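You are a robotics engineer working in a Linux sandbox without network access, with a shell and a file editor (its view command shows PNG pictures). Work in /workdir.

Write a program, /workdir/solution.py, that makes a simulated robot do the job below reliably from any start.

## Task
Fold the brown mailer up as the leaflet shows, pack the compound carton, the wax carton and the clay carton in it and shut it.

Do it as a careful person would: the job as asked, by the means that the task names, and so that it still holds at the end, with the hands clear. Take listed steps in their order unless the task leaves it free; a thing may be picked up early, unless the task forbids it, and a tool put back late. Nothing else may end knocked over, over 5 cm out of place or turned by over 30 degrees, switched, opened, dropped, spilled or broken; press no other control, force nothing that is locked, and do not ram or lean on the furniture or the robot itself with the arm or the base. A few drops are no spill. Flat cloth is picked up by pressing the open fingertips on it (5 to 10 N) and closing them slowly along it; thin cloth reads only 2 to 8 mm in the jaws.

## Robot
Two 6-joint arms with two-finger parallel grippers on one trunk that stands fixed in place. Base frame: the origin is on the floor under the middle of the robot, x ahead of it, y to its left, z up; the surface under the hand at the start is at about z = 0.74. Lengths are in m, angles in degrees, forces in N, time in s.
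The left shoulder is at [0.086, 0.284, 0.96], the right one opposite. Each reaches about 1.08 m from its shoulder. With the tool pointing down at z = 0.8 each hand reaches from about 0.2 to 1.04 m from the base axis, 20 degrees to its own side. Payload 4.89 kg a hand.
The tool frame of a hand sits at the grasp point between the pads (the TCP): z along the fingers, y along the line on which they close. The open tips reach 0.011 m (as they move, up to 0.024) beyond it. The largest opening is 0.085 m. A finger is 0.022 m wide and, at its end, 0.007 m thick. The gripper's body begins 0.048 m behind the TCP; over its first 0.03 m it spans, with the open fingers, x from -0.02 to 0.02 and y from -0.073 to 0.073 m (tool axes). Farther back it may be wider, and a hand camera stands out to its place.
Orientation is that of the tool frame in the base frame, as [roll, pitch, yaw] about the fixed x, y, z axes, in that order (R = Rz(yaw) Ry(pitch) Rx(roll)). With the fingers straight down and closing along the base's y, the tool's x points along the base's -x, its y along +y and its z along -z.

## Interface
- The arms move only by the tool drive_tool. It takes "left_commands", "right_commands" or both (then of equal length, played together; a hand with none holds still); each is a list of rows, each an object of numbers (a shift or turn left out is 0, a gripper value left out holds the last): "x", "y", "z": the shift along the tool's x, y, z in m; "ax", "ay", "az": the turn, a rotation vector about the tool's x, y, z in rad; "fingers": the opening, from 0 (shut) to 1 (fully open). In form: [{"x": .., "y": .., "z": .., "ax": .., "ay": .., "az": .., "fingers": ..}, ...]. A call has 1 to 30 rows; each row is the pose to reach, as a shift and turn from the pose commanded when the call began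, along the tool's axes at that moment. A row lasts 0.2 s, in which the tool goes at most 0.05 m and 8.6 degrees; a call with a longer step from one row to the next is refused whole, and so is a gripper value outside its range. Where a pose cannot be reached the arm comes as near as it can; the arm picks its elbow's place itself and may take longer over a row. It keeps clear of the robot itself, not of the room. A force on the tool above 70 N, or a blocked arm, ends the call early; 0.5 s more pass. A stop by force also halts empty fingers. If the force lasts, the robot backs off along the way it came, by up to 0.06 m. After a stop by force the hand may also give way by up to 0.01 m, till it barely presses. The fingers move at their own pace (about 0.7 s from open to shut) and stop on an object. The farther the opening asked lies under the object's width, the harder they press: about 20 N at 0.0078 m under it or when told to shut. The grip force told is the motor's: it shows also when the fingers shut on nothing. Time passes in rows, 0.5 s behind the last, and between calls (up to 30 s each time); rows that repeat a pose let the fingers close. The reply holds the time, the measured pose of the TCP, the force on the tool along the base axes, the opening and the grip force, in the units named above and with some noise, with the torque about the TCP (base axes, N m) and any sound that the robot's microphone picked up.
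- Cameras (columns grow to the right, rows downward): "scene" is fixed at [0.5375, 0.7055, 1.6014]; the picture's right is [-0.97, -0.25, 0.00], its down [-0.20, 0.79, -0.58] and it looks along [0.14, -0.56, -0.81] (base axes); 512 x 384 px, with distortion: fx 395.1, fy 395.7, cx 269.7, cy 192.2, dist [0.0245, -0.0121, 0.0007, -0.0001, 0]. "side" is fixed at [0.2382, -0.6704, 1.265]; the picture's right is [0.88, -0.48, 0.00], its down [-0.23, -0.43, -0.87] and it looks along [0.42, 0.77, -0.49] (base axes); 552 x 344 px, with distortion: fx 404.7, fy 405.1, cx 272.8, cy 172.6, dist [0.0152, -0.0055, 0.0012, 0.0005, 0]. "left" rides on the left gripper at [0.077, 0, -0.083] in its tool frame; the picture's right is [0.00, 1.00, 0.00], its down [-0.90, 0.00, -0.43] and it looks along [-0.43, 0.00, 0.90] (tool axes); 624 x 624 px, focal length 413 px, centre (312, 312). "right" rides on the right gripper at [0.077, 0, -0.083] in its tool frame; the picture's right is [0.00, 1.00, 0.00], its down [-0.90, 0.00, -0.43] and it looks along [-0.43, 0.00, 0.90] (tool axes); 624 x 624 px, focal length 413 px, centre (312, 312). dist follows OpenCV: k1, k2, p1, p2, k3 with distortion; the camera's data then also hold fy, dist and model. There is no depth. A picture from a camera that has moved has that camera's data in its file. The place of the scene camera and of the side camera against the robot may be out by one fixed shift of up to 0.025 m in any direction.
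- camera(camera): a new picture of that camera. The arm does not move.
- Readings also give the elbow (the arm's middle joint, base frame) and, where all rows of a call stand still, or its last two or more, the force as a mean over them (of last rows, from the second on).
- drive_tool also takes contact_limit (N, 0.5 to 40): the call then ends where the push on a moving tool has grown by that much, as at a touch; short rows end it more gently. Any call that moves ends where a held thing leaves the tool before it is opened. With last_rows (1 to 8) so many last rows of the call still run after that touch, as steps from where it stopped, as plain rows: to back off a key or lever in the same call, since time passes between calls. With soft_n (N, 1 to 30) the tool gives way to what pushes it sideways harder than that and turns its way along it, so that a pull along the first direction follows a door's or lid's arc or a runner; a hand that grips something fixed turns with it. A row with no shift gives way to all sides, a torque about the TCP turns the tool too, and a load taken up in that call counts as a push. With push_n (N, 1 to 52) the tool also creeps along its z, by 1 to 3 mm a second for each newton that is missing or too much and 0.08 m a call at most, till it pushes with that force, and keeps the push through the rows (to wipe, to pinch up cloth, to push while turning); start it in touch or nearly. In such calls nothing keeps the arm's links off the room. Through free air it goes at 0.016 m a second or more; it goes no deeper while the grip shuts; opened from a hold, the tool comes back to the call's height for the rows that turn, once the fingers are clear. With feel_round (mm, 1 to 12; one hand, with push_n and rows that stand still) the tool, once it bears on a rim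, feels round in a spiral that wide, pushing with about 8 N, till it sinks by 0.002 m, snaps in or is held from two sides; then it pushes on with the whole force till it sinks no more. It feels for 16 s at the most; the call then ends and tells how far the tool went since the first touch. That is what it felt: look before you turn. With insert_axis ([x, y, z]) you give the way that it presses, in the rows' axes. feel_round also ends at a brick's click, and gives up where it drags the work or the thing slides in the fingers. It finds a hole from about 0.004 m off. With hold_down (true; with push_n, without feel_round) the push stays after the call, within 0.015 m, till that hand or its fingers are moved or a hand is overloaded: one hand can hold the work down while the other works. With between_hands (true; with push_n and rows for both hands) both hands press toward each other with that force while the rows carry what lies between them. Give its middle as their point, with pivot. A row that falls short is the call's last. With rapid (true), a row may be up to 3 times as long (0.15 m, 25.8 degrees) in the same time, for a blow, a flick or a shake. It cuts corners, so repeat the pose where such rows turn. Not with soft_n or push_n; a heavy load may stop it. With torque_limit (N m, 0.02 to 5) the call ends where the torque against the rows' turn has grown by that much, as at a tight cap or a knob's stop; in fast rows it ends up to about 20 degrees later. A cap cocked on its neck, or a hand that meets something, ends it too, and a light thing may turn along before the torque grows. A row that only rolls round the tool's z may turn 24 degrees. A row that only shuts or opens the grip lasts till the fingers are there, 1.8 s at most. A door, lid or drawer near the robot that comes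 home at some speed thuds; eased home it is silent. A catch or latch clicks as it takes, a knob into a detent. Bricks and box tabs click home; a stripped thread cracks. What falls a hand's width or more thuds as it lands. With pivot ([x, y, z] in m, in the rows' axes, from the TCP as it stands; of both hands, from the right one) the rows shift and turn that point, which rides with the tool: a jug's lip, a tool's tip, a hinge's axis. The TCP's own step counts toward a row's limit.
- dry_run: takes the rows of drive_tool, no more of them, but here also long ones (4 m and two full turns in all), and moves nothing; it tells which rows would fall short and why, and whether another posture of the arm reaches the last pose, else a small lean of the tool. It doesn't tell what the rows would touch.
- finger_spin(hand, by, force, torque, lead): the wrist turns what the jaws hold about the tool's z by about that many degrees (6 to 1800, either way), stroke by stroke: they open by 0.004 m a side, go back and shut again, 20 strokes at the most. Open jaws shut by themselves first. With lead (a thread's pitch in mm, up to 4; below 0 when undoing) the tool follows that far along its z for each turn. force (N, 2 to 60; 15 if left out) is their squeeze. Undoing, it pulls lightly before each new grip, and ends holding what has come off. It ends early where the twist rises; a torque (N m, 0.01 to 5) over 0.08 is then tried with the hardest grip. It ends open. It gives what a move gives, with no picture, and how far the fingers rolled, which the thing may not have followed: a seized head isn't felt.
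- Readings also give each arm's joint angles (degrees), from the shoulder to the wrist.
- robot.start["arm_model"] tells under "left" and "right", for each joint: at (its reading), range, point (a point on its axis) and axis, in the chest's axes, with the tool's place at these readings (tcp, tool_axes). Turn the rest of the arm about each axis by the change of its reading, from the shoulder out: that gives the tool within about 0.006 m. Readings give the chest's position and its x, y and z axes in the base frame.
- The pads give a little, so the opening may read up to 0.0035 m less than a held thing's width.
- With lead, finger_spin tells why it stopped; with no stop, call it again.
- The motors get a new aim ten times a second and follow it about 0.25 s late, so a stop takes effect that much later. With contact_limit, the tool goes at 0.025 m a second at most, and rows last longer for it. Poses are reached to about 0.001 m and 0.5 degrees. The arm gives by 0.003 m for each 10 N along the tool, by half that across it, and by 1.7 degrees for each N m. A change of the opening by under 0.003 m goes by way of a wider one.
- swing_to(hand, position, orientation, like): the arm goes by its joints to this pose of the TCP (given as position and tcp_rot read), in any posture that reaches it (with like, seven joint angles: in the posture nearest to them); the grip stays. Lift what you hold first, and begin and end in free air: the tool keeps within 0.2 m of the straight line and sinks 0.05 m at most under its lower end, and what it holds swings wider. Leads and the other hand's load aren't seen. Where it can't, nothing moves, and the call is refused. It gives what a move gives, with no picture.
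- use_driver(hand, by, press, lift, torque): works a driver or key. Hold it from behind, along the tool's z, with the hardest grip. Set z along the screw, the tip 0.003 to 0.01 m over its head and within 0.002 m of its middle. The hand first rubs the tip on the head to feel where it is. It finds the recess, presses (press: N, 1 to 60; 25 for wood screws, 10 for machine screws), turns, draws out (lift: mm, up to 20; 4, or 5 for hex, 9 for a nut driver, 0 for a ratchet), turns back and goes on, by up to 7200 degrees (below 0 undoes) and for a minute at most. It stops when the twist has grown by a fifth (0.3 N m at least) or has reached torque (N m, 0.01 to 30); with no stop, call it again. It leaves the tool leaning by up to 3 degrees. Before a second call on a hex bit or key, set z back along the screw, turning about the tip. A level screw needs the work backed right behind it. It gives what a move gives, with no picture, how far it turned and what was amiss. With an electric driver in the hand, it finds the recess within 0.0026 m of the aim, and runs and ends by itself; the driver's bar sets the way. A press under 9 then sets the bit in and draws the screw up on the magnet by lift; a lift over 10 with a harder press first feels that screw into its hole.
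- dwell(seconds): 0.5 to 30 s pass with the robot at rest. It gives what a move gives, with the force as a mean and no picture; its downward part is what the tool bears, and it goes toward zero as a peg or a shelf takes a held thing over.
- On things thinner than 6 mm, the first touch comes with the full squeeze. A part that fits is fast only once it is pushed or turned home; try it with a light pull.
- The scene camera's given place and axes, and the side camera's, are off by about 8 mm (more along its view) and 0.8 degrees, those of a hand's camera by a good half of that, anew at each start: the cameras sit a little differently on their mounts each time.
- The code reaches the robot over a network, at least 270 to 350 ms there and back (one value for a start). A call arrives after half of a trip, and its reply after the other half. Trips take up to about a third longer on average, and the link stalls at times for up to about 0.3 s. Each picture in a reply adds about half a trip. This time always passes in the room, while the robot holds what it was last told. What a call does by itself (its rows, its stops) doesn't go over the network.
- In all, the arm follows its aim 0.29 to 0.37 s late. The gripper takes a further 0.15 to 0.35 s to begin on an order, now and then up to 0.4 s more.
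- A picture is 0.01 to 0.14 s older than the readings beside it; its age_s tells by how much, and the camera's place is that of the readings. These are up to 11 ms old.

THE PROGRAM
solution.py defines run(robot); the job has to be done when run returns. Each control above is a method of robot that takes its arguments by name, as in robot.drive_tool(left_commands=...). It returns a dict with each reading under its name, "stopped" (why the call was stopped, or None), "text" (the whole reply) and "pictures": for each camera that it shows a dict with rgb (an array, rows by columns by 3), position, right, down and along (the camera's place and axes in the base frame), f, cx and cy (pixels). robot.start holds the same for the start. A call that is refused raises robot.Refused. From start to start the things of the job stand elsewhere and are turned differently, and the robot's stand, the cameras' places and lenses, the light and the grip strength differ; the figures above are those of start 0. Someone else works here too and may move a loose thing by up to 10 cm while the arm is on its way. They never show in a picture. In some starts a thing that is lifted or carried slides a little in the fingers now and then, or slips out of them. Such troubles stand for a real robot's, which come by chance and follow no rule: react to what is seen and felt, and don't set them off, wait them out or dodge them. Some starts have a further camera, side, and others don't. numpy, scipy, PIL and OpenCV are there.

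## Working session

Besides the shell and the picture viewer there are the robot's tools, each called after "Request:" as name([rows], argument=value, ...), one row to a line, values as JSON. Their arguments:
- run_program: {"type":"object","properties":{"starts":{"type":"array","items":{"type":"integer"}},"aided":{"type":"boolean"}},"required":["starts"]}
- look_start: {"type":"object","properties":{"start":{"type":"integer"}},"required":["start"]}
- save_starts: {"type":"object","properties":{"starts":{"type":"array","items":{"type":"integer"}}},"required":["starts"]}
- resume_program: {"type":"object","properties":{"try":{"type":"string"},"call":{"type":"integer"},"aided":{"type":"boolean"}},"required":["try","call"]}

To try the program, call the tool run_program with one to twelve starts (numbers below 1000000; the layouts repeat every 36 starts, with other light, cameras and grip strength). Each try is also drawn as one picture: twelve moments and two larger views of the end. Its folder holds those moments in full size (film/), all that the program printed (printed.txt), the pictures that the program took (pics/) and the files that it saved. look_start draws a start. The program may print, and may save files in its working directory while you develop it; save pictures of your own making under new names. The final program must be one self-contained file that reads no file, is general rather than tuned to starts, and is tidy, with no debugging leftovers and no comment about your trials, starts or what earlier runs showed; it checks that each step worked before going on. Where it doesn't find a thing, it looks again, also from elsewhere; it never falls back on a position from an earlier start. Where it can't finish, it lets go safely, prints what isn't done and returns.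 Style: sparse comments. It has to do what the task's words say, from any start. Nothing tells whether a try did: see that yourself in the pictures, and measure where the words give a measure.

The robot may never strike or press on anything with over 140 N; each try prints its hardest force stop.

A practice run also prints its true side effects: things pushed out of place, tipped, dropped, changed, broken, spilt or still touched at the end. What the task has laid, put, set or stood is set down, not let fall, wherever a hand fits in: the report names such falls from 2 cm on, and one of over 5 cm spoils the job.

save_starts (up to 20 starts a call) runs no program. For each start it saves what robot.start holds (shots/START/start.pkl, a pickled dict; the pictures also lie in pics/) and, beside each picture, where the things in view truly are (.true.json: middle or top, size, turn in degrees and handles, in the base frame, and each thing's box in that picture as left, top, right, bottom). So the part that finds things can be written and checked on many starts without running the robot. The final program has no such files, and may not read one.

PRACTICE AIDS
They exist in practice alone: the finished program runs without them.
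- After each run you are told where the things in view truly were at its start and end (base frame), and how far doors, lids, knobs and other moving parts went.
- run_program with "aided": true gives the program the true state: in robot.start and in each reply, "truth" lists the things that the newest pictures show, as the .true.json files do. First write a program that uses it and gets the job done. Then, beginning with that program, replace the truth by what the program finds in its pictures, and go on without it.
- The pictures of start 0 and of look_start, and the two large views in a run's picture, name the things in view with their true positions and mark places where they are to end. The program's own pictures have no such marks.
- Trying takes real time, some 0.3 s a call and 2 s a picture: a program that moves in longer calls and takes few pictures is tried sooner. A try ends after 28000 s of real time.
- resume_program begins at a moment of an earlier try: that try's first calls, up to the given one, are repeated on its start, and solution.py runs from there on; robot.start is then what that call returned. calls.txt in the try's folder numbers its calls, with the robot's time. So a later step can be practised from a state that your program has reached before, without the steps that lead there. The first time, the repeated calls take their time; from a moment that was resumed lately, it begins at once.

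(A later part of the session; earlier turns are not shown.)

Request:
run_program(starts=[110,111,112,114,115,116,117,120,121,123,124,128])

```text
start 110: the program ran to its end; ended at 1019 s after 423 calls; force stops 0; side effects: none; picture: runs/030_start110/film.png
truly, at the start (base frame, m): brown mailer middle [0.705, -0.049, 0.741], turned -12.0 degrees; compound carton middle [0.523, 0.361, 0.749], turned 143.0 degrees; brown mailer inside top [0.706, -0.045, 0.743], turned -12.0 degrees; wax carton middle [0.508, -0.462, 0.748], turned -153.0 degrees; clay carton middle [0.495, -0.241, 0.748], turned 105.0 degrees; brown mailer left lid wing middle [0.625, 0.185, 0.741], turned to 0.0 degrees (shut 90.0, open 0.0); brown mailer left back ear middle [0.593, 0.082, 0.741], turned to 0.0 degrees (shut 90.0, open 0.0); brown mailer lid middle [0.748, 0.159, 0.741], turned to 0.0 degrees (shut 90.0, open 0.0); brown mailer back wall middle [0.727, 0.056, 0.741], turned to -0.0 degrees (shut 90.0, open 0.0); brown mailer left outer wall middle [0.562, -0.019, 0.741], turned to 0.0 degrees (shut 90.0, open 0.0); brown mailer left wall top middle [0.522, -0.011, 0.741], turned to 0.0 degrees (shut 90.0, open 0.0); brown mailer left inner wall middle [0.482, -0.003, 0.741], turned to 0.0 degrees (shut 90.0, open 0.0); brown mailer tuck flap middle [0.768, 0.258, 0.741], turned to -0.0 degrees (shut 90.0, open 0.0); brown mailer left front ear middle [0.55, -0.124, 0.741], turned to -0.0 degrees (shut 90.0, open 0.0); brown mailer front wall middle [0.683, -0.153, 0.741], turned to 0.0 degrees (shut 90.0, open 0.0); brown mailer right lid wing middle [0.871, 0.134, 0.741], turned to 0.0 degrees (shut 90.0, open 0.0)
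truly, at the end (base frame, m): brown mailer middle [0.58, -0.006, 0.741], turned -89.0 degrees; compound carton middle [0.581, 0.063, 0.752], turned -178.0 degrees; brown mailer inside top [0.584, -0.006, 0.743], turned -89.0 degrees; wax carton middle [0.586, -0.067, 0.751], turned -179.0 degrees; clay carton middle [0.585, 0.002, 0.751], turned -179.0 degrees; brown mailer left wall top middle [0.577, 0.099, 0.816], turned to 92.9 degrees (shut 90.0, open 0.0); brown mailer right wall top middle [0.582, -0.111, 0.816], turned to 92.9 degrees (shut 90.0, open 0.0); brown mailer left front ear middle [0.539, 0.098, 0.778], turned to 89.6 degrees (shut 90.0, open 0.0); brown mailer left lid wing middle [0.578, 0.092, 0.786], turned to 89.4 degrees (shut 90.0, open 0.0); brown mailer right lid wing middle [0.583, -0.103, 0.786], turned to 89.2 degrees (shut 90.0, open 0.0); brown mailer right front ear middle [0.544, -0.112, 0.778], turned to 89.6 degrees (shut 90.0, open 0.0); brown mailer left outer wall middle [0.577, 0.103, 0.779], turned to 89.7 degrees (shut 90.0, open 0.0); brown mailer right outer wall middle [0.582, -0.114, 0.779], turned to 89.7 degrees (shut 90.0, open 0.0); brown mailer left inner wall middle [0.577, 0.096, 0.779], turned to 86.6 degrees (shut 90.0, open 0.0); brown mailer right inner wall middle [0.582, -0.107, 0.779], turned to 86.5 degrees (shut 90.0, open 0.0); brown mailer left back ear middle [0.614, 0.1, 0.777], turned to 89.6 degrees (shut 90.0, open 0.0)
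truly, parts that move: brown mailer left lid wing turns from 90 (shut) to 0 (open) degrees: 0 at the start, -0.5 to 163.6 on the way, 89.4 at the end; brown mailer left back ear turns from 90 (shut) to 0 (open) degrees: 0 at the start, -19.5 to 147.8 on the way, 89.6 at the end; brown mailer lid turns from 90 (shut) to 0 (open) degrees: 0 at the start, -11.2 to 91 on the way, 91 at the end; brown mailer back wall turns from 90 (shut) to 0 (open) degrees: -0 at the start, -0 to 146 on the way, 91 at the end; brown mailer left outer wall turns from 90 (shut) to 0 (open) degrees: 0 at the start, 0 to 94.2 on the way, 89.7 at the end; brown mailer left wall top turns from 90 (shut) to 0 (open) degrees: 0 at the start, -0.8 to 94.6 on the way, 92.9 at the end; brown mailer left inner wall turns from 90 (shut) to 0 (open) degrees: 0 at the start, 0 to 137.9 on the way, 86.6 at the end; brown mailer tuck flap turns from 90 (shut) to 0 (open) degrees: -0 at the start, -0 to 109.4 on the way, 88.7 at the end

start 111: the program ran to its end; ended at 237 s after 110 calls; force stops 0; side effects: none; picture: runs/030_start111/film.png
truly, at the start (base frame, m): brown mailer middle [0.632, -0.086, 0.741], turned -61.0 degrees; compound carton middle [0.603, 0.296, 0.749], turned -81.0 degrees; brown mailer inside top [0.636, -0.084, 0.743], turned -61.0 degrees; wax carton middle [0.625, -0.474, 0.748], turned -140.0 degrees; clay carton middle [0.527, -0.376, 0.748], turned 79.0 degrees; brown mailer left wall top middle [0.543, 0.078, 0.741], turned to 0.0 degrees (shut 90.0, open 0.0); brown mailer left outer wall middle [0.562, 0.042, 0.741], turned to 0.0 degrees (shut 90.0, open 0.0); brown mailer left inner wall middle [0.523, 0.114, 0.741], turned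 to 0.0 degrees (shut 90.0, open 0.0); brown mailer left back ear middle [0.659, 0.084, 0.741], turned to 0.0 degrees (shut 90.0, open 0.0); brown mailer left front ear middle [0.475, -0.017, 0.741], turned to -0.0 degrees (shut 90.0, open 0.0); brown mailer right front ear middle [0.605, -0.256, 0.741], turned to -0.0 degrees (shut 90.0, open 0.0); brown mailer back wall middle [0.726, -0.035, 0.741], turned to -0.0 degrees (shut 90.0, open 0.0); brown mailer left lid wing middle [0.758, 0.126, 0.741], turned to 0.0 degrees (shut 90.0, open 0.0); brown mailer front wall middle [0.539, -0.137, 0.741], turned to 0.0 degrees (shut 90.0, open 0.0); brown mailer right inner wall middle [0.741, -0.285, 0.741], turned to 0.0 degrees (shut 90.0, open 0.0); brown mailer right wall top middle [0.722, -0.25, 0.741], turned to 0.0 degrees (shut 90.0, open 0.0)
truly, at the end (base frame, m): brown mailer middle [0.628, 0.004, 0.742], turned -85.0 degrees; compound carton middle [0.846, 0.296, 0.749], turned 1.0 degrees; brown mailer inside top [0.632, 0.005, 0.743], turned -85.0 degrees; wax carton middle [0.625, -0.474, 0.748], turned -140.0 degrees; clay carton middle [0.759, -0.418, 0.748], turned 1.0 degrees; brown mailer tuck flap middle [0.898, 0.029, 0.877], turned to 1.0 degrees (shut 90.0, open 0.0); brown mailer right lid wing middle [0.827, -0.104, 0.821], turned to 0.0 degrees (shut 90.0, open 0.0); brown mailer front wall middle [0.553, -0.002, 0.778], turned to 81.4 degrees (shut 90.0, open 0.0); brown mailer lid middle [0.815, 0.021, 0.82], turned to 0.2 degrees (shut 90.0, open 0.0); brown mailer back wall middle [0.728, 0.013, 0.762], turned to 33.5 degrees (shut 90.0, open 0.0); brown mailer left front ear middle [0.536, 0.132, 0.776], turned to -10.1 degrees (shut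 90.0, open 0.0); brown mailer right front ear middle [0.56, -0.138, 0.776], turned to -10.1 degrees (shut 90.0, open 0.0); brown mailer left outer wall middle [0.615, 0.15, 0.742], turned to 0.0 degrees (shut 90.0, open 0.0); brown mailer left back ear middle [0.714, 0.149, 0.761], turned to 0.0 degrees (shut 90.0, open 0.0); brown mailer right back ear middle [0.739, -0.123, 0.761], turned to 0.0 degrees (shut 90.0, open 0.0); brown mailer right outer wall middle [0.641, -0.141, 0.741], turned to -0.0 degrees (shut 90.0, open 0.0)
truly, parts that move: brown mailer left wall top turns from 90 (shut) to 0 (open) degrees: 0 at the start, 0 to 0.2 on the way, 0.2 at the end; brown mailer left outer wall turns from 90 (shut) to 0 (open) degrees: 0 at the start, 0 to 0 on the way, 0 at the end; brown mailer left inner wall turns from 90 (shut) to 0 (open) degrees: 0 at the start, 0 to 0 on the way, -0 at the end; brown mailer left back ear turns from 90 (shut) to 0 (open) degrees: 0 at the start, 0 to 0 on the way, 0 at the end; brown mailer left front ear turns from 90 (shut) to 0 (open) degrees: -0 at the start, -27.9 to -0 on the way, -10.1 at the end; brown mailer right front ear turns from 90 (shut) to 0 (open) degrees: -0 at the start, -27.9 to -0 on the way, -10.1 at the end; brown mailer back wall turns from 90 (shut) to 0 (open) degrees: -0 at the start, -0 to 88.8 on the way, 33.5 at the end; brown mailer left lid wing turns from 90 (shut) to 0 (open) degrees: 0 at the start, 0 to 0 on the way, 0 at the end
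Not done: folding, packing, shutting (an arm fell short).

start 112: the program ran to its end; ended at 995 s after 413 calls; force stops 0; side effects: none; picture: runs/030_start112/film.png
truly, at the start (base frame, m): brown mailer middle [0.692, -0.068, 0.741], turned -157.0 degrees; compound carton middle [0.624, 0.202, 0.749], turned -68.0 degrees; brown mailer inside top [0.694, -0.072, 0.743], turned -157.0 degrees; wax carton middle [0.5, -0.334, 0.748], turned 115.0 degrees; clay carton middle [0.752, -0.539, 0.748], turned 157.0 degrees; brown mailer right lid wing middle [0.66, -0.313, 0.741], turned to 0.0 degrees (shut 90.0, open 0.0); brown mailer right back ear middle [0.608, -0.218, 0.741], turned to 0.0 degrees (shut 90.0, open 0.0); brown mailer right inner wall middle [0.483, -0.157, 0.741], turned to 0.0 degrees (shut 90.0, open 0.0); brown mailer right front ear middle [0.526, -0.025, 0.741], turned to -0.0 degrees (shut 90.0, open 0.0); brown mailer front wall middle [0.651, 0.03, 0.741], turned to 0.0 degrees (shut 90.0, open 0.0); brown mailer right wall top middle [0.52, -0.141, 0.741], turned to 0.0 degrees (shut 90.0, open 0.0); brown mailer right outer wall middle [0.558, -0.125, 0.741], turned to 0.0 degrees (shut 90.0, open 0.0); brown mailer left front ear middle [0.777, 0.082, 0.741], turned to -0.0 degrees (shut 90.0, open 0.0); brown mailer lid middle [0.775, -0.263, 0.741], turned to 0.0 degrees (shut 90.0, open 0.0); brown mailer back wall middle [0.734, -0.167, 0.741], turned to -0.0 degrees (shut 90.0, open 0.0); brown mailer tuck flap middle [0.814, -0.356, 0.741], turned to -0.0 degrees (shut 90.0, open 0.0)
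truly, at the end (base frame, m): brown mailer middle [0.58, -0.002, 0.741], turned -91.0 degrees; compound carton middle [0.585, 0.062, 0.752], turned 0.0 degrees; brown mailer inside top [0.584, -0.002, 0.743], turned -91.0 degrees; wax carton middle [0.583, -0.062, 0.751], turned 179.0 degrees; clay carton middle [0.585, 0.004, 0.751], turned 180.0 degrees; brown mailer left wall top middle [0.581, 0.103, 0.816], turned to 93.0 degrees (shut 90.0, open 0.0); brown mailer right wall top middle [0.579, -0.107, 0.816], turned to 92.8 degrees (shut 90.0, open 0.0); brown mailer left lid wing middle [0.581, 0.095, 0.786], turned to 90.0 degrees (shut 90.0, open 0.0); brown mailer left front ear middle [0.543, 0.104, 0.778], turned to 89.6 degrees (shut 90.0, open 0.0); brown mailer left outer wall middle [0.581, 0.107, 0.779], turned to 89.7 degrees (shut 90.0, open 0.0); brown mailer right lid wing middle [0.579, -0.099, 0.786], turned to 89.2 degrees (shut 90.0, open 0.0); brown mailer right front ear middle [0.541, -0.107, 0.778], turned to 89.6 degrees (shut 90.0, open 0.0); brown mailer left inner wall middle [0.581, 0.099, 0.779], turned to 86.4 degrees (shut 90.0, open 0.0); brown mailer right outer wall middle [0.579, -0.11, 0.779], turned to 89.7 degrees (shut 90.0, open 0.0); brown mailer right inner wall middle [0.579, -0.103, 0.779], turned to 86.7 degrees (shut 90.0, open 0.0); brown mailer left back ear middle [0.618, 0.103, 0.777], turned to 89.6 degrees (shut 90.0, open 0.0)
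truly, parts that move: brown mailer right lid wing turns from 90 (shut) to 0 (open) degrees: 0 at the start, -1.2 to 162.4 on the way, 89.2 at the end; brown mailer right back ear turns from 90 (shut) to 0 (open) degrees: 0 at the start, -19.9 to 151 on the way, 89.6 at the end; brown mailer right inner wall turns from 90 (shut) to 0 (open) degrees: 0 at the start, -0.1 to 137.2 on the way, 86.7 at the end; brown mailer right front ear turns from 90 (shut) to 0 (open) degrees: -0 at the start, -27.9 to 154.6 on the way, 89.6 at the end; brown mailer front wall turns from 90 (shut) to 0 (open) degrees: 0 at the start, 0 to 147.4 on the way, 89.3 at the end; brown mailer right wall top turns from 90 (shut) to 0 (open) degrees: 0 at the start, -0.2 to 94.5 on the way, 92.8 at the end; brown mailer right outer wall turns from 90 (shut) to 0 (open) degrees: 0 at the start, 0 to 92.5 on the way, 89.7 at the end; brown mailer left front ear turns from 90 (shut) to 0 (open) degrees: -0 at the start, -27.9 to 153.8 on the way, 89.6 at the end

start 114: the program ran to its end; ended at 212 s after 100 calls; force stops 0; side effects: none; picture: runs/030_start114/film.png
truly, at the start (base frame, m): brown mailer middle [0.666, 0.009, 0.741], turned -92.0 degrees; compound carton middle [0.612, 0.414, 0.749], turned 87.0 degrees; brown mailer inside top [0.67, 0.009, 0.743], turned -92.0 degrees; wax carton middle [0.636, -0.318, 0.748], turned -4.0 degrees; clay carton middle [0.819, -0.309, 0.748], turned -60.0 degrees; brown mailer right inner wall middle [0.659, -0.218, 0.741], turned to 0.0 degrees (shut 90.0, open 0.0); brown mailer right wall top middle [0.66, -0.178, 0.741], turned to 0.0 degrees (shut 90.0, open 0.0); brown mailer left front ear middle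 [0.565, 0.148, 0.741], turned to -0.0 degrees (shut 90.0, open 0.0); brown mailer right outer wall middle [0.662, -0.137, 0.741], turned to 0.0 degrees (shut 90.0, open 0.0); brown mailer left outer wall middle [0.67, 0.155, 0.741], turned to 0.0 degrees (shut 90.0, open 0.0); brown mailer left wall top middle [0.671, 0.196, 0.741], turned to 0.0 degrees (shut 90.0, open 0.0); brown mailer front wall middle [0.56, 0.012, 0.741], turned to 0.0 degrees (shut 90.0, open 0.0); brown mailer right front ear middle [0.557, -0.124, 0.741], turned to -0.0 degrees (shut 90.0, open 0.0); brown mailer left inner wall middle [0.673, 0.236, 0.741], turned to 0.0 degrees (shut 90.0, open 0.0); brown mailer right back ear middle [0.767, -0.13, 0.741], turned to 0.0 degrees (shut 90.0, open 0.0); brown mailer left back ear middle [0.775, 0.142, 0.741], turned to 0.0 degrees (shut 90.0, open 0.0)
truly, at the end (base frame, m): brown mailer middle [0.631, 0.006, 0.742], turned -86.0 degrees; compound carton middle [0.612, 0.417, 0.749], turned 0.0 degrees; brown mailer inside top [0.635, 0.006, 0.743], turned -86.0 degrees; wax carton middle [0.636, -0.422, 0.748], turned 0.0 degrees; clay carton middle [0.819, -0.309, 0.748], turned -60.0 degrees; brown mailer tuck flap middle [0.902, 0.025, 0.877], turned to 1.1 degrees (shut 90.0, open 0.0); brown mailer right lid wing middle [0.827, -0.106, 0.821], turned to 0.0 degrees (shut 90.0, open 0.0); brown mailer front wall middle [0.557, 0.001, 0.778], turned to 83.1 degrees (shut 90.0, open 0.0); brown mailer lid middle [0.818, 0.019, 0.82], turned to 0.2 degrees (shut 90.0, open 0.0); brown mailer back wall middle [0.731, 0.013, 0.762], turned to 33.5 degrees (shut 90.0, open 0.0); brown mailer left front ear middle [0.539, 0.135, 0.776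], turned to -16.8 degrees (shut 90.0, open 0.0); brown mailer right front ear middle [0.558, -0.134, 0.776], turned to -16.8 degrees (shut 90.0, open 0.0); brown mailer left outer wall middle [0.621, 0.152, 0.742], turned to 0.0 degrees (shut 90.0, open 0.0); brown mailer left back ear middle [0.72, 0.149, 0.762], turned to 0.0 degrees (shut 90.0, open 0.0); brown mailer right back ear middle [0.739, -0.123, 0.762], turned to 0.0 degrees (shut 90.0, open 0.0); brown mailer right outer wall middle [0.641, -0.14, 0.741], turned to -0.0 degrees (shut 90.0, open 0.0)
truly, parts that move: brown mailer right inner wall turns from 90 (shut) to 0 (open) degrees: 0 at the start, 0 to 0 on the way, -0 at the end; brown mailer right wall top turns from 90 (shut) to 0 (open) degrees: 0 at the start, 0 to 0.1 on the way, 0.1 at the end; brown mailer left front ear turns from 90 (shut) to 0 (open) degrees: -0 at the start, -38.5 to -0 on the way, -16.8 at the end; brown mailer right outer wall turns from 90 (shut) to 0 (open) degrees: 0 at the start, 0 to 0 on the way, -0 at the end; brown mailer left outer wall turns from 90 (shut) to 0 (open) degrees: 0 at the start, 0 to 0 on the way, 0 at the end; brown mailer left wall top turns from 90 (shut) to 0 (open) degrees: 0 at the start, 0 to 0.4 on the way, 0.3 at the end; brown mailer front wall turns from 90 (shut) to 0 (open) degrees: 0 at the start, 0 to 150.1 on the way, 83.1 at the end; brown mailer right front ear turns from 90 (shut) to 0 (open) degrees: -0 at the start, -38.5 to -0 on the way, -16.8 at the end
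Not done: folding, packing, shutting (an arm fell short).

start 115: the program ran to its end; ended at 245 s after 107 calls; force stops 0; side effects: none; picture: runs/030_start115/film.png
truly, at the start (base frame, m): brown mailer middle [0.634, 0.078, 0.741], turned -71.0 degrees; compound carton middle [0.624, 0.458, 0.749], turned 42.0 degrees; brown mailer inside top [0.638, 0.079, 0.743], turned -71.0 degrees; wax carton middle [0.525, -0.354, 0.748], turned 42.0 degrees; clay carton middle [0.769, -0.259, 0.748], turned 127.0 degrees; brown mailer left outer wall middle [0.588, 0.216, 0.741], turned to 0.0 degrees (shut 90.0, open 0.0); brown mailer left wall top middle [0.575, 0.255, 0.741], turned to 0.0 degrees (shut 90.0, open 0.0); brown mailer left inner wall middle [0.562, 0.293, 0.741], turned to 0.0 degrees (shut 90.0, open 0.0); brown mailer left front ear middle [0.491, 0.174, 0.741], turned to -0.0 degrees (shut 90.0, open 0.0); brown mailer left back ear middle [0.69, 0.241, 0.741], turned to 0.0 degrees (shut 90.0, open 0.0); brown mailer front wall middle [0.534, 0.044, 0.741], turned to 0.0 degrees (shut 90.0, open 0.0); brown mailer back wall middle [0.736, 0.112, 0.741], turned to -0.0 degrees (shut 90.0, open 0.0); brown mailer left lid wing middle [0.795, 0.265, 0.741], turned to 0.0 degrees (shut 90.0, open 0.0); brown mailer right inner wall middle [0.707, -0.137, 0.741], turned to 0.0 degrees (shut 90.0, open 0.0); brown mailer lid middle [0.835, 0.146, 0.741], turned to 0.0 degrees (shut 90.0, open 0.0); brown mailer right wall top middle [0.694, -0.099, 0.741], turned to 0.0 degrees (shut 90.0, open 0.0)
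truly, at the end (base frame, m): brown mailer middle [0.585, 0.008, 0.742], turned -85.0 degrees; compound carton middle [0.624, 0.458, 0.749], turned 42.0 degrees; brown mailer inside top [0.589, 0.009, 0.743], turned -85.0 degrees; wax carton middle [0.525, -0.422, 0.748], turned 1.0 degrees; clay carton middle [0.769, -0.259, 0.748], turned 127.0 degrees; brown mailer tuck flap middle [0.856, 0.033, 0.876], turned to 1.4 degrees (shut 90.0, open 0.0); brown mailer right lid wing middle [0.784, -0.1, 0.82], turned to 0.0 degrees (shut 90.0, open 0.0); brown mailer front wall middle [0.511, 0.002, 0.778], turned to 82.2 degrees (shut 90.0, open 0.0); brown mailer lid middle [0.772, 0.025, 0.82], turned to 0.2 degrees (shut 90.0, open 0.0); brown mailer back wall middle [0.685, 0.017, 0.762], turned to 33.2 degrees (shut 90.0, open 0.0); brown mailer left front ear middle [0.493, 0.136, 0.777], turned to -10.6 degrees (shut 90.0, open 0.0); brown mailer right front ear middle [0.518, -0.134, 0.777], turned to -10.6 degrees (shut 90.0, open 0.0); brown mailer left outer wall middle [0.572, 0.154, 0.742], turned to 0.0 degrees (shut 90.0, open 0.0); brown mailer left back ear middle [0.672, 0.153, 0.761], turned to 0.1 degrees (shut 90.0, open 0.0); brown mailer right outer wall middle [0.598, -0.137, 0.741], turned to -0.0 degrees (shut 90.0, open 0.0); brown mailer right back ear middle [0.696, -0.119, 0.761], turned to 0.0 degrees (shut 90.0, open 0.0)
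truly, parts that move: brown mailer left outer wall turns from 90 (shut) to 0 (open) degrees: 0 at the start, 0 to 0 on the way, 0 at the end; brown mailer left wall top turns from 90 (shut) to 0 (open) degrees: 0 at the start, 0 to 0.1 on the way, 0.1 at the end; brown mailer left inner wall turns from 90 (shut) to 0 (open) degrees: 0 at the start, 0 to 0 on the way, -0 at the end; brown mailer left front ear turns from 90 (shut) to 0 (open) degrees: -0 at the start, -28.1 to -0 on the way, -10.6 at the end; brown mailer left back ear turns from 90 (shut) to 0 (open) degrees: 0 at the start, 0 to 0.1 on the way, 0.1 at the end; brown mailer front wall turns from 90 (shut) to 0 (open) degrees: 0 at the start, 0 to 147.6 on the way, 82.2 at the end; brown mailer back wall turns from 90 (shut) to 0 (open) degrees: -0 at the start, -0 to 87.6 on the way, 33.2 at the end; brown mailer left lid wing turns from 90 (shut) to 0 (open) degrees: 0 at the start, 0 to 0 on the way, 0 at the end
Not done: folding, packing, shutting (an arm fell short).

start 116: the program ran to its end; ended at 340 s after 152 calls; force stops 0; side effects: none; picture: runs/030_start116/film.png
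truly, at the start (base frame, m): brown mailer middle [0.698, -0.032, 0.741], turned -158.0 degrees; compound carton middle [0.573, 0.153, 0.749], turned 168.0 degrees; brown mailer inside top [0.699, -0.035, 0.743], turned -158.0 degrees; wax carton middle [0.519, -0.308, 0.748], turned 48.0 degrees; clay carton middle [0.675, -0.432, 0.748], turned 124.0 degrees; brown mailer right lid wing middle [0.663, -0.276, 0.741], turned to 0.0 degrees (shut 90.0, open 0.0); brown mailer front wall middle [0.657, 0.067, 0.741], turned to 0.0 degrees (shut 90.0, open 0.0); brown mailer right back ear middle [0.612, -0.181, 0.741], turned to 0.0 degrees (shut 90.0, open 0.0); brown mailer right front ear middle [0.532, 0.014, 0.741], turned to -0.0 degrees (shut 90.0, open 0.0); brown mailer left front ear middle [0.784, 0.118, 0.741], turned to -0.0 degrees (shut 90.0, open 0.0); brown mailer lid middle [0.779, -0.227, 0.741], turned to 0.0 degrees (shut 90.0, open 0.0); brown mailer tuck flap middle [0.817, -0.321, 0.741], turned to -0.0 degrees (shut 90.0, open 0.0); brown mailer right inner wall middle [0.488, -0.118, 0.741], turned to 0.0 degrees (shut 90.0, open 0.0); brown mailer right wall top middle [0.525, -0.103, 0.741], turned to 0.0 degrees (shut 90.0, open 0.0); brown mailer right outer wall middle [0.563, -0.087, 0.741], turned to 0.0 degrees (shut 90.0, open 0.0); brown mailer back wall middle [0.739, -0.13, 0.741], turned to -0.0 degrees (shut 90.0, open 0.0)
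truly, at the end (base frame, m): brown mailer middle [0.584, 0.004, 0.742], turned -88.0 degrees; compound carton middle [0.799, 0.283, 0.749], turned 180.0 degrees; brown mailer inside top [0.588, 0.004, 0.743], turned -88.0 degrees; wax carton middle [0.519, -0.422, 0.748], turned 0.0 degrees; clay carton middle [0.675, -0.432, 0.748], turned 124.0 degrees; brown mailer tuck flap middle [0.856, 0.014, 0.878], turned to 1.4 degrees (shut 90.0, open 0.0); brown mailer right lid wing middle [0.777, -0.115, 0.821], turned to 0.3 degrees (shut 90.0, open 0.0); brown mailer front wall middle [0.51, 0.002, 0.778], turned to 82.0 degrees (shut 90.0, open 0.0); brown mailer lid middle [0.772, 0.011, 0.821], turned to 0.2 degrees (shut 90.0, open 0.0); brown mailer back wall middle [0.685, 0.008, 0.762], turned to 33.6 degrees (shut 90.0, open 0.0); brown mailer left front ear middle [0.5, 0.137, 0.777], turned to -10.1 degrees (shut 90.0, open 0.0); brown mailer right front ear middle [0.51, -0.134, 0.777], turned to -10.1 degrees (shut 90.0, open 0.0); brown mailer left outer wall middle [0.579, 0.15, 0.742], turned to 0.0 degrees (shut 90.0, open 0.0); brown mailer left back ear middle [0.679, 0.144, 0.762], turned to 0.1 degrees (shut 90.0, open 0.0); brown mailer right back ear middle [0.688, -0.129, 0.762], turned to 0.0 degrees (shut 90.0, open 0.0); brown mailer right outer wall middle [0.589, -0.142, 0.741], turned to -0.0 degrees (shut 90.0, open 0.0)
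truly, parts that move: brown mailer right lid wing turns from 90 (shut) to 0 (open) degrees: 0 at the start, 0 to 0.4 on the way, 0.3 at the end; brown mailer front wall turns from 90 (shut) to 0 (open) degrees: 0 at the start, 0 to 147.4 on the way, 82 at the end; brown mailer right back ear turns from 90 (shut) to 0 (open) degrees: 0 at the start, 0 to 0.3 on the way, 0 at the end; brown mailer right front ear turns from 90 (shut) to 0 (open) degrees: -0 at the start, -27.9 to -0 on the way, -10.1 at the end; brown mailer left front ear turns from 90 (shut) to 0 (open) degrees: -0 at the start, -27.9 to 0.1 on the way, -10.1 at the end; brown mailer lid turns from 90 (shut) to 0 (open) degrees: 0 at the start, -2.5 to 11.1 on the way, 0.2 at the end; brown mailer tuck flap turns from 90 (shut) to 0 (open) degrees: -0 at the start, -0 to 2.5 on the way, 1.4 at the end; brown mailer right inner wall turns from 90 (shut) to 0 (open) degrees: 0 at the start, -0.1 to 0 on the way, -0 at the end
Not done: folding, packing, shutting (an arm fell short).

start 117: the program ran to its end; ended at 289 s after 130 calls; force stops 0; side effects: none; picture: runs/030_start117/film.png
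truly, at the start (base frame, m): brown mailer middle [0.687, -0.185, 0.741], turned -47.0 degrees; compound carton middle [0.579, 0.353, 0.749], turned 23.0 degrees; brown mailer inside top [0.69, -0.182, 0.743], turned -47.0 degrees; wax carton middle [0.57, -0.406, 0.748], turned 45.0 degrees; clay carton middle [0.643, -0.519, 0.748], turned 159.0 degrees; brown mailer left inner wall middle [0.533, -0.018, 0.741], turned to 0.0 degrees (shut 90.0, open 0.0); brown mailer left wall top middle [0.561, -0.047, 0.741], turned to 0.0 degrees (shut 90.0, open 0.0); brown mailer left back ear middle [0.672, -0.013, 0.741], turned to 0.0 degrees (shut 90.0, open 0.0); brown mailer left outer wall middle [0.588, -0.077, 0.741], turned to 0.0 degrees (shut 90.0, open 0.0); brown mailer left lid wing middle [0.759, 0.051, 0.741], turned to 0.0 degrees (shut 90.0, open 0.0); brown mailer right front ear middle [0.702, -0.357, 0.741], turned to -0.0 degrees (shut 90.0, open 0.0); brown mailer left front ear middle [0.517, -0.156, 0.741], turned to -0.0 degrees (shut 90.0, open 0.0); brown mailer front wall middle [0.609, -0.257, 0.741], turned to 0.0 degrees (shut 90.0, open 0.0); brown mailer back wall middle [0.766, -0.113, 0.741], turned to -0.0 degrees (shut 90.0, open 0.0); brown mailer right outer wall middle [0.786, -0.293, 0.741], turned to 0.0 degrees (shut 90.0, open 0.0); brown mailer right wall top middle [0.813, -0.323, 0.741], turned to 0.0 degrees (shut 90.0, open 0.0)
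truly, at the end (base frame, m): brown mailer middle [0.632, 0.005, 0.742], turned -85.0 degrees; compound carton middle [0.854, 0.356, 0.749], turned 0.0 degrees; brown mailer inside top [0.636, 0.005, 0.743], turned -85.0 degrees; wax carton middle [0.896, -0.462, 0.748], turned 1.0 degrees; clay carton middle [0.643, -0.519, 0.748], turned 159.0 degrees; brown mailer tuck flap middle [0.902, 0.03, 0.877], turned to 1.4 degrees (shut 90.0, open 0.0); brown mailer right lid wing middle [0.831, -0.103, 0.821], turned to 0.0 degrees (shut 90.0, open 0.0); brown mailer front wall middle [0.558, -0.002, 0.778], turned to 82.4 degrees (shut 90.0, open 0.0); brown mailer lid middle [0.819, 0.022, 0.82], turned to 0.2 degrees (shut 90.0, open 0.0); brown mailer back wall middle [0.732, 0.014, 0.762], turned to 33.4 degrees (shut 90.0, open 0.0); brown mailer left front ear middle [0.54, 0.132, 0.777], turned to -12.0 degrees (shut 90.0, open 0.0); brown mailer right front ear middle [0.565, -0.138, 0.777], turned to -12.0 degrees (shut 90.0, open 0.0); brown mailer left outer wall middle [0.619, 0.15, 0.742], turned to 0.0 degrees (shut 90.0, open 0.0); brown mailer left back ear middle [0.718, 0.15, 0.761], turned to 0.0 degrees (shut 90.0, open 0.0); brown mailer right back ear middle [0.743, -0.122, 0.761], turned to 0.0 degrees (shut 90.0, open 0.0); brown mailer right outer wall middle [0.645, -0.141, 0.741], turned to -0.0 degrees (shut 90.0, open 0.0)
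truly, parts that move: brown mailer left inner wall turns from 90 (shut) to 0 (open) degrees: 0 at the start, -0.1 to 0 on the way, -0.1 at the end; brown mailer left wall top turns from 90 (shut) to 0 (open) degrees: 0 at the start, 0 to 0.8 on the way, 0.6 at the end; brown mailer left back ear turns from 90 (shut) to 0 (open) degrees: 0 at the start, 0 to 0 on the way, 0 at the end; brown mailer left outer wall turns from 90 (shut) to 0 (open) degrees: 0 at the start, 0 to 0 on the way, 0 at the end; brown mailer left lid wing turns from 90 (shut) to 0 (open) degrees: 0 at the start, 0 to 0.1 on the way, 0.1 at the end; brown mailer right front ear turns from 90 (shut) to 0 (open) degrees: -0 at the start, -31.4 to 0.1 on the way, -12 at the end; brown mailer left front ear turns from 90 (shut) to 0 (open) degrees: -0 at the start, -31.4 to -0 on the way, -12 at the end; brown mailer front wall turns from 90 (shut) to 0 (open) degrees: 0 at the start, 0 to 148.4 on the way, 82.4 at the end
Not done: folding, packing, shutting (an arm fell short).

start 120: the program ran to its end; ended at 222 s after 100 calls; force stops 0; side effects: none; picture: runs/030_start120/film.png
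truly, at the start (base frame, m): brown mailer middle [0.604, -0.067, 0.741], turned -102.0 degrees; compound carton middle [0.623, 0.365, 0.749], turned -143.0 degrees; brown mailer inside top [0.608, -0.068, 0.743], turned -102.0 degrees; wax carton middle [0.92, -0.307, 0.748], turned -116.0 degrees; clay carton middle [0.686, -0.353, 0.748], turned 117.0 degrees; brown mailer right inner wall middle [0.555, -0.289, 0.741], turned to 0.0 degrees (shut 90.0, open 0.0); brown mailer right wall top middle [0.564, -0.249, 0.741], turned to 0.0 degrees (shut 90.0, open 0.0); brown mailer right outer wall middle [0.573, -0.209, 0.741], turned to 0.0 degrees (shut 90.0, open 0.0); brown mailer right back ear middle [0.678, -0.223, 0.741], turned to 0.0 degrees (shut 90.0, open 0.0); brown mailer left front ear middle [0.531, 0.089, 0.741], turned to -0.0 degrees (shut 90.0, open 0.0); brown mailer right lid wing middle [0.785, -0.235, 0.741], turned to 0.0 degrees (shut 90.0, open 0.0); brown mailer right front ear middle [0.472, -0.177, 0.741], turned to -0.0 degrees (shut 90.0, open 0.0); brown mailer left wall top middle [0.644, 0.116, 0.741], turned to 0.0 degrees (shut 90.0, open 0.0); brown mailer left outer wall middle [0.636, 0.076, 0.741], turned to 0.0 degrees (shut 90.0, open 0.0); brown mailer left inner wall middle [0.653, 0.155, 0.741], turned to 0.0 degrees (shut 90.0, open 0.0); brown mailer back wall middle [0.708, -0.09, 0.741], turned to -0.0 degrees (shut 90.0, open 0.0)
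truly, at the end (base frame, m): brown mailer middle [0.633, 0.001, 0.742], turned -85.0 degrees; compound carton middle [0.621, 0.417, 0.749], turned 180.0 degrees; brown mailer inside top [0.637, 0.002, 0.743], turned -85.0 degrees; wax carton middle [0.92, -0.307, 0.748], turned -116.0 degrees; clay carton middle [0.687, -0.418, 0.748], turned 180.0 degrees; brown mailer tuck flap middle [0.903, 0.024, 0.878], turned to 1.4 degrees (shut 90.0, open 0.0); brown mailer right lid wing middle [0.831, -0.108, 0.821], turned to 0.0 degrees (shut 90.0, open 0.0); brown mailer front wall middle [0.56, -0.005, 0.778], turned to 82.3 degrees (shut 90.0, open 0.0); brown mailer lid middle [0.82, 0.017, 0.821], turned to 0.3 degrees (shut 90.0, open 0.0); brown mailer back wall middle [0.733, 0.01, 0.762], turned to 33.7 degrees (shut 90.0, open 0.0); brown mailer left front ear middle [0.542, 0.13, 0.776], turned to -12.6 degrees (shut 90.0, open 0.0); brown mailer right front ear middle [0.564, -0.141, 0.776], turned to -12.6 degrees (shut 90.0, open 0.0); brown mailer left outer wall middle [0.621, 0.147, 0.742], turned to 0.0 degrees (shut 90.0, open 0.0); brown mailer left back ear middle [0.721, 0.145, 0.762], turned to 0.0 degrees (shut 90.0, open 0.0); brown mailer right outer wall middle [0.646, -0.144, 0.742], turned to 0.1 degrees (shut 90.0, open 0.0); brown mailer right back ear middle [0.743, -0.126, 0.762], turned to 0.1 degrees (shut 90.0, open 0.0)
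truly, parts that move: brown mailer right inner wall turns from 90 (shut) to 0 (open) degrees: 0 at the start, 0 to 0 on the way, -0 at the end; brown mailer right wall top turns from 90 (shut) to 0 (open) degrees: 0 at the start, 0 to 0.2 on the way, 0.1 at the end; brown mailer right outer wall turns from 90 (shut) to 0 (open) degrees: 0 at the start, 0 to 0.3 on the way, 0.1 at the end; brown mailer right back ear turns from 90 (shut) to 0 (open) degrees: 0 at the start, 0 to 0.1 on the way, 0.1 at the end; brown mailer left front ear turns from 90 (shut) to 0 (open) degrees: -0 at the start, -32.2 to -0 on the way, -12.6 at the end; brown mailer right lid wing turns from 90 (shut) to 0 (open) degrees: 0 at the start, 0 to 0 on the way, 0 at the end; brown mailer right front ear turns from 90 (shut) to 0 (open) degrees: -0 at the start, -32.2 to -0 on the way, -12.6 at the end; brown mailer left wall top turns from 90 (shut) to 0 (open) degrees: 0 at the start, 0 to 0.4 on the way, 0.3 at the end
Not done: folding, packing, shutting (an arm fell short).

start 121: the program ran to its end; ended at 232 s after 107 calls; force stops 0; side effects: none; picture: runs/030_start121/film.png
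truly, at the start (base frame, m): brown mailer middle [0.588, -0.179, 0.741], turned -118.0 degrees; compound carton middle [0.586, 0.22, 0.749], turned -164.0 degrees; brown mailer inside top [0.592, -0.181, 0.743], turned -118.0 degrees; wax carton middle [0.494, -0.539, 0.748], turned -22.0 degrees; clay carton middle [0.597, -0.513, 0.748], turned 57.0 degrees; brown mailer right inner wall middle [0.482, -0.38, 0.741], turned to 0.0 degrees (shut 90.0, open 0.0); brown mailer left front ear middle [0.559, -0.009, 0.741], turned to -0.0 degrees (shut 90.0, open 0.0); brown mailer right wall top middle [0.5, -0.344, 0.741], turned to 0.0 degrees (shut 90.0, open 0.0); brown mailer left inner wall middle [0.695, 0.021, 0.741], turned to 0.0 degrees (shut 90.0, open 0.0); brown mailer left wall top middle [0.676, -0.014, 0.741], turned to 0.0 degrees (shut 90.0, open 0.0); brown mailer left outer wall middle [0.657, -0.05, 0.741], turned to 0.0 degrees (shut 90.0, open 0.0); brown mailer right outer wall middle [0.52, -0.308, 0.741], turned to 0.0 degrees (shut 90.0, open 0.0); brown mailer right back ear middle [0.617, -0.349, 0.741], turned to 0.0 degrees (shut 90.0, open 0.0); brown mailer right front ear middle [0.431, -0.25, 0.741], turned to -0.0 degrees (shut 90.0, open 0.0); brown mailer front wall middle [0.494, -0.129, 0.741], turned to 0.0 degrees (shut 90.0, open 0.0); brown mailer left back ear middle [0.745, -0.108, 0.741], turned to 0.0 degrees (shut 90.0, open 0.0)
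truly, at the end (base frame, m): brown mailer middle [0.584, 0.005, 0.742], turned -85.0 degrees; compound carton middle [0.801, 0.222, 0.749], turned -180.0 degrees; brown mailer inside top [0.588, 0.005, 0.743], turned -85.0 degrees; wax carton middle [0.494, -0.539, 0.748], turned -22.0 degrees; clay carton middle [0.597, -0.513, 0.748], turned 57.0 degrees; brown mailer tuck flap middle [0.855, 0.027, 0.877], turned to 1.1 degrees (shut 90.0, open 0.0); brown mailer right lid wing middle [0.782, -0.105, 0.821], turned to 0.0 degrees (shut 90.0, open 0.0); brown mailer front wall middle [0.51, -0.002, 0.778], turned to 80.9 degrees (shut 90.0, open 0.0); brown mailer lid middle [0.771, 0.02, 0.821], turned to 0.2 degrees (shut 90.0, open 0.0); brown mailer back wall middle [0.684, 0.013, 0.762], turned to 33.6 degrees (shut 90.0, open 0.0); brown mailer left front ear middle [0.494, 0.133, 0.776], turned to -9.1 degrees (shut 90.0, open 0.0); brown mailer right front ear middle [0.516, -0.138, 0.776], turned to -9.1 degrees (shut 90.0, open 0.0); brown mailer left outer wall middle [0.572, 0.15, 0.742], turned to 0.0 degrees (shut 90.0, open 0.0); brown mailer left back ear middle [0.672, 0.149, 0.762], turned to 0.0 degrees (shut 90.0, open 0.0); brown mailer right back ear middle [0.695, -0.123, 0.762], turned to 0.1 degrees (shut 90.0, open 0.0); brown mailer right outer wall middle [0.597, -0.141, 0.741], turned to -0.0 degrees (shut 90.0, open 0.0)
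truly, parts that move: brown mailer right inner wall turns from 90 (shut) to 0 (open) degrees: 0 at the start, 0 to 0 on the way, -0 at the end; brown mailer left front ear turns from 90 (shut) to 0 (open) degrees: -0 at the start, -26.1 to -0 on the way, -9.1 at the end; brown mailer right wall top turns from 90 (shut) to 0 (open) degrees: 0 at the start, 0 to 0.2 on the way, 0.1 at the end; brown mailer left inner wall turns from 90 (shut) to 0 (open) degrees: 0 at the start, -0.1 to 0 on the way, -0.1 at the end; brown mailer left wall top turns from 90 (shut) to 0 (open) degrees: 0 at the start, 0 to 1 on the way, 0.7 at the end; brown mailer left outer wall turns from 90 (shut) to 0 (open) degrees: 0 at the start, 0 to 0 on the way, 0 at the end; brown mailer right outer wall turns from 90 (shut) to 0 (open) degrees: 0 at the start, 0 to 0 on the way, -0 at the end; brown mailer right back ear turns from 90 (shut) to 0 (open) degrees: 0 at the start, 0 to 0.1 on the way, 0.1 at the end
Not done: folding, packing, shutting (an arm fell short).

start 123: the program ran to its end; ended at 262 s after 123 calls; force stops 0; side effects: none; picture: runs/030_start123/film.png
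truly, at the start (base frame, m): brown mailer middle [0.692, -0.012, 0.741], turned -68.0 degrees; compound carton middle [0.729, 0.348, 0.749], turned 178.0 degrees; brown mailer inside top [0.695, -0.01, 0.743], turned -68.0 degrees; wax carton middle [0.743, -0.354, 0.748], turned -9.0 degrees; clay carton middle [0.766, -0.479, 0.748], turned 136.0 degrees; brown mailer left inner wall middle [0.607, 0.199, 0.741], turned to 0.0 degrees (shut 90.0, open 0.0); brown mailer left wall top middle [0.622, 0.162, 0.741], turned to 0.0 degrees (shut 90.0, open 0.0); brown mailer left front ear middle [0.543, 0.076, 0.741], turned to -0.0 degrees (shut 90.0, open 0.0); brown mailer left outer wall middle [0.637, 0.124, 0.741], turned to 0.0 degrees (shut 90.0, open 0.0); brown mailer right front ear middle [0.645, -0.177, 0.741], turned to -0.0 degrees (shut 90.0, open 0.0); brown mailer left back ear middle [0.739, 0.154, 0.741], turned to 0.0 degrees (shut 90.0, open 0.0); brown mailer right inner wall middle [0.776, -0.223, 0.741], turned to 0.0 degrees (shut 90.0, open 0.0); brown mailer right wall top middle [0.761, -0.185, 0.741], turned to 0.0 degrees (shut 90.0, open 0.0); brown mailer front wall middle [0.593, -0.051, 0.741], turned to 0.0 degrees (shut 90.0, open 0.0); brown mailer right outer wall middle [0.746, -0.147, 0.741], turned to 0.0 degrees (shut 90.0, open 0.0); brown mailer back wall middle [0.791, 0.028, 0.741], turned to -0.0 degrees (shut 90.0, open 0.0)
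truly, at the end (base frame, m): brown mailer middle [0.653, 0.003, 0.742], turned -82.0 degrees; compound carton middle [0.873, 0.358, 0.749], turned -180.0 degrees; brown mailer inside top [0.657, 0.003, 0.743], turned -82.0 degrees; wax carton middle [0.85, -0.354, 0.748], turned 0.0 degrees; clay carton middle [0.766, -0.479, 0.748], turned 136.0 degrees; brown mailer tuck flap middle [0.922, 0.04, 0.877], turned to 1.4 degrees (shut 90.0, open 0.0); brown mailer right lid wing middle [0.857, -0.096, 0.821], turned to 0.0 degrees (shut 90.0, open 0.0); brown mailer front wall middle [0.579, -0.007, 0.778], turned to 81.4 degrees (shut 90.0, open 0.0); brown mailer lid middle [0.839, 0.028, 0.82], turned to 0.2 degrees (shut 90.0, open 0.0); brown mailer back wall middle [0.753, 0.017, 0.762], turned to 33.4 degrees (shut 90.0, open 0.0); brown mailer left front ear middle [0.556, 0.127, 0.777], turned to -9.5 degrees (shut 90.0, open 0.0); brown mailer right front ear middle [0.593, -0.143, 0.777], turned to -9.5 degrees (shut 90.0, open 0.0); brown mailer left outer wall middle [0.633, 0.147, 0.742], turned to 0.0 degrees (shut 90.0, open 0.0); brown mailer left back ear middle [0.733, 0.151, 0.761], turned to 0.0 degrees (shut 90.0, open 0.0); brown mailer right back ear middle [0.77, -0.119, 0.761], turned to 0.0 degrees (shut 90.0, open 0.0); brown mailer right outer wall middle [0.673, -0.142, 0.741], turned to -0.0 degrees (shut 90.0, open 0.0)
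truly, parts that move: brown mailer left inner wall turns from 90 (shut) to 0 (open) degrees: 0 at the start, 0 to 0 on the way, 0 at the end; brown mailer left wall top turns from 90 (shut) to 0 (open) degrees: 0 at the start, 0 to 0.1 on the way, 0.1 at the end; brown mailer left front ear turns from 90 (shut) to 0 (open) degrees: -0 at the start, -27 to -0 on the way, -9.5 at the end; brown mailer left outer wall turns from 90 (shut) to 0 (open) degrees: 0 at the start, 0 to 0 on the way, 0 at the end; brown mailer right front ear turns from 90 (shut) to 0 (open) degrees: -0 at the start, -27 to -0 on the way, -9.5 at the end; brown mailer left back ear turns from 90 (shut) to 0 (open) degrees: 0 at the start, 0 to 0 on the way, 0 at the end; brown mailer right inner wall turns from 90 (shut) to 0 (open) degrees: 0 at the start, 0 to 0.1 on the way, 0 at the end; brown mailer right wall top turns from 90 (shut) to 0 (open) degrees: 0 at the start, 0 to 0.2 on the way, 0.1 at the end
Not done: folding, packing, shutting (an arm fell short).

start 124: the program ran to its end; ended at 257 s after 123 calls; force stops 0; side effects: none; picture: runs/030_start124/film.png
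truly, at the start (base frame, m): brown mailer middle [0.635, -0.001, 0.741], turned -68.0 degrees; compound carton middle [0.604, 0.421, 0.749], turned -133.0 degrees; brown mailer inside top [0.639, 0.0, 0.743], turned -68.0 degrees; wax carton middle [0.53, -0.264, 0.748], turned -55.0 degrees; clay carton middle [0.594, -0.362, 0.748], turned -13.0 degrees; brown mailer left back ear middle [0.682, 0.165, 0.741], turned to 0.0 degrees (shut 90.0, open 0.0); brown mailer left inner wall middle [0.55, 0.209, 0.741], turned to 0.0 degrees (shut 90.0, open 0.0); brown mailer left wall top middle [0.565, 0.172, 0.741], turned to 0.0 degrees (shut 90.0, open 0.0); brown mailer left outer wall middle [0.58, 0.134, 0.741], turned to 0.0 degrees (shut 90.0, open 0.0); brown mailer left lid wing middle [0.785, 0.195, 0.741], turned to 0.0 degrees (shut 90.0, open 0.0); brown mailer right front ear middle [0.589, -0.167, 0.741], turned to -0.0 degrees (shut 90.0, open 0.0); brown mailer right inner wall middle [0.72, -0.212, 0.741], turned to 0.0 degrees (shut 90.0, open 0.0); brown mailer left front ear middle [0.486, 0.086, 0.741], turned to -0.0 degrees (shut 90.0, open 0.0); brown mailer back wall middle [0.734, 0.039, 0.741], turned to -0.0 degrees (shut 90.0, open 0.0); brown mailer right wall top middle [0.705, -0.175, 0.741], turned to 0.0 degrees (shut 90.0, open 0.0); brown mailer right outer wall middle [0.69, -0.137, 0.741], turned to 0.0 degrees (shut 90.0, open 0.0)
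truly, at the end (base frame, m): brown mailer middle [0.633, 0.004, 0.742], turned -84.0 degrees; compound carton middle [0.602, 0.422, 0.749], turned 179.0 degrees; brown mailer inside top [0.637, 0.004, 0.743], turned -84.0 degrees; wax carton middle [0.557, -0.469, 0.748], turned 0.0 degrees; clay carton middle [0.69, -0.418, 0.748], turned 0.0 degrees; brown mailer tuck flap middle [0.904, 0.032, 0.876], turned to 1.4 degrees (shut 90.0, open 0.0); brown mailer right lid wing middle [0.833, -0.102, 0.82], turned to 0.0 degrees (shut 90.0, open 0.0); brown mailer front wall middle [0.559, -0.004, 0.778], turned to 82.0 degrees (shut 90.0, open 0.0); brown mailer lid middle [0.82, 0.023, 0.819], turned to 0.2 degrees (shut 90.0, open 0.0); brown mailer back wall middle [0.733, 0.014, 0.762], turned to 33.1 degrees (shut 90.0, open 0.0); brown mailer left front ear middle [0.539, 0.131, 0.777], turned to -10.7 degrees (shut 90.0, open 0.0); brown mailer right front ear middle [0.567, -0.14, 0.777], turned to -10.7 degrees (shut 90.0, open 0.0); brown mailer left outer wall middle [0.618, 0.149, 0.742], turned to 0.0 degrees (shut 90.0, open 0.0); brown mailer left back ear middle [0.717, 0.15, 0.761], turned to 0.0 degrees (shut 90.0, open 0.0); brown mailer right outer wall middle [0.648, -0.142, 0.741], turned to -0.0 degrees (shut 90.0, open 0.0); brown mailer right back ear middle [0.746, -0.122, 0.761], turned to 0.0 degrees (shut 90.0, open 0.0)
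truly, parts that move: brown mailer left back ear turns from 90 (shut) to 0 (open) degrees: 0 at the start, 0 to 0 on the way, 0 at the end; brown mailer left inner wall turns from 90 (shut) to 0 (open) degrees: 0 at the start, 0 to 0 on the way, -0 at the end; brown mailer left wall top turns from 90 (shut) to 0 (open) degrees: 0 at the start, 0 to 0.2 on the way, 0.1 at the end; brown mailer left outer wall turns from 90 (shut) to 0 (open) degrees: 0 at the start, 0 to 0 on the way, 0 at the end; brown mailer left lid wing turns from 90 (shut) to 0 (open) degrees: 0 at the start, 0 to 0 on the way, 0 at the end; brown mailer right front ear turns from 90 (shut) to 0 (open) degrees: -0 at the start, -28.7 to -0 on the way, -10.7 at the end; brown mailer right inner wall turns from 90 (shut) to 0 (open) degrees: 0 at the start, 0 to 0 on the way, -0 at the end; brown mailer left front ear turns from 90 (shut) to 0 (open) degrees: -0 at the start, -28.7 to -0 on the way, -10.7 at the end
Not done: folding, packing, shutting (an arm fell short).

start 128: the program ran to its end; ended at 272 s after 120 calls; force stops 0; side effects: none; picture: runs/030_start128/film.png
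truly, at the start (base frame, m): brown mailer middle [0.684, -0.087, 0.741], turned -47.0 degrees; compound carton middle [0.673, 0.332, 0.749], turned 150.0 degrees; brown mailer inside top [0.687, -0.084, 0.743], turned -47.0 degrees; wax carton middle [0.599, -0.481, 0.748], turned -11.0 degrees; clay carton middle [0.536, -0.303, 0.748], turned -175.0 degrees; brown mailer front wall middle [0.607, -0.159, 0.741], turned to 0.0 degrees (shut 90.0, open 0.0); brown mailer right front ear middle [0.701, -0.258, 0.741], turned to -0.0 degrees (shut 90.0, open 0.0); brown mailer left back ear middle [0.668, 0.085, 0.741], turned to 0.0 degrees (shut 90.0, open 0.0); brown mailer left inner wall middle [0.529, 0.079, 0.741], turned to 0.0 degrees (shut 90.0, open 0.0); brown mailer left wall top middle [0.557, 0.05, 0.741], turned to 0.0 degrees (shut 90.0, open 0.0); brown mailer left lid wing middle [0.753, 0.15, 0.741], turned to 0.0 degrees (shut 90.0, open 0.0); brown mailer left outer wall middle [0.584, 0.02, 0.741], turned to 0.0 degrees (shut 90.0, open 0.0); brown mailer left front ear middle [0.514, -0.059, 0.741], turned to -0.0 degrees (shut 90.0, open 0.0); brown mailer back wall middle [0.762, -0.014, 0.741], turned to -0.0 degrees (shut 90.0, open 0.0); brown mailer right outer wall middle [0.784, -0.193, 0.741], turned to 0.0 degrees (shut 90.0, open 0.0); brown mailer lid middle [0.839, 0.058, 0.741], turned to 0.0 degrees (shut 90.0, open 0.0)
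truly, at the end (base frame, m): brown mailer middle [0.629, 0.002, 0.742], turned -83.0 degrees; compound carton middle [0.672, 0.417, 0.749], turned -180.0 degrees; brown mailer inside top [0.633, 0.002, 0.743], turned -83.0 degrees; wax carton middle [0.599, -0.481, 0.748], turned -11.0 degrees; clay carton middle [0.732, -0.417, 0.748], turned 180.0 degrees; brown mailer tuck flap middle [0.898, 0.035, 0.877], turned to 1.4 degrees (shut 90.0, open 0.0); brown mailer right lid wing middle [0.831, -0.1, 0.821], turned to 0.0 degrees (shut 90.0, open 0.0); brown mailer front wall middle [0.555, -0.007, 0.778], turned to 81.8 degrees (shut 90.0, open 0.0); brown mailer lid middle [0.815, 0.025, 0.82], turned to 0.2 degrees (shut 90.0, open 0.0); brown mailer back wall middle [0.729, 0.014, 0.762], turned to 33.5 degrees (shut 90.0, open 0.0); brown mailer left front ear middle [0.533, 0.127, 0.777], turned to -10.0 degrees (shut 90.0, open 0.0); brown mailer right front ear middle [0.567, -0.143, 0.777], turned to -10.0 degrees (shut 90.0, open 0.0); brown mailer left outer wall middle [0.611, 0.147, 0.742], turned to 0.0 degrees (shut 90.0, open 0.0); brown mailer left back ear middle [0.711, 0.149, 0.762], turned to 0.0 degrees (shut 90.0, open 0.0); brown mailer right outer wall middle [0.647, -0.143, 0.742], turned to -0.0 degrees (shut 90.0, open 0.0); brown mailer right back ear middle [0.744, -0.121, 0.762], turned to 0.1 degrees (shut 90.0, open 0.0)
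truly, parts that move: brown mailer front wall turns from 90 (shut) to 0 (open) degrees: 0 at the start, 0 to 146.8 on the way, 81.8 at the end; brown mailer right front ear turns from 90 (shut) to 0 (open) degrees: -0 at the start, -27.6 to -0 on the way, -10 at the end; brown mailer left back ear turns from 90 (shut) to 0 (open) degrees: 0 at the start, 0 to 0 on the way, 0 at the end; brown mailer left inner wall turns from 90 (shut) to 0 (open) degrees: 0 at the start, 0 to 0 on the way, -0 at the end; brown mailer left wall top turns from 90 (shut) to 0 (open) degrees: 0 at the start, 0 to 0.3 on the way, 0.2 at the end; brown mailer left lid wing turns from 90 (shut) to 0 (open) degrees: 0 at the start, 0 to 0.1 on the way, 0.1 at the end; brown mailer left outer wall turns from 90 (shut) to 0 (open) degrees: 0 at the start, 0 to 0 on the way, 0 at the end; brown mailer left front ear turns from 90 (shut) to 0 (open) degrees: -0 at the start, -27.6 to -0 on the way, -10 at the end
Not done: folding, packing, shutting (an arm fell short).
```

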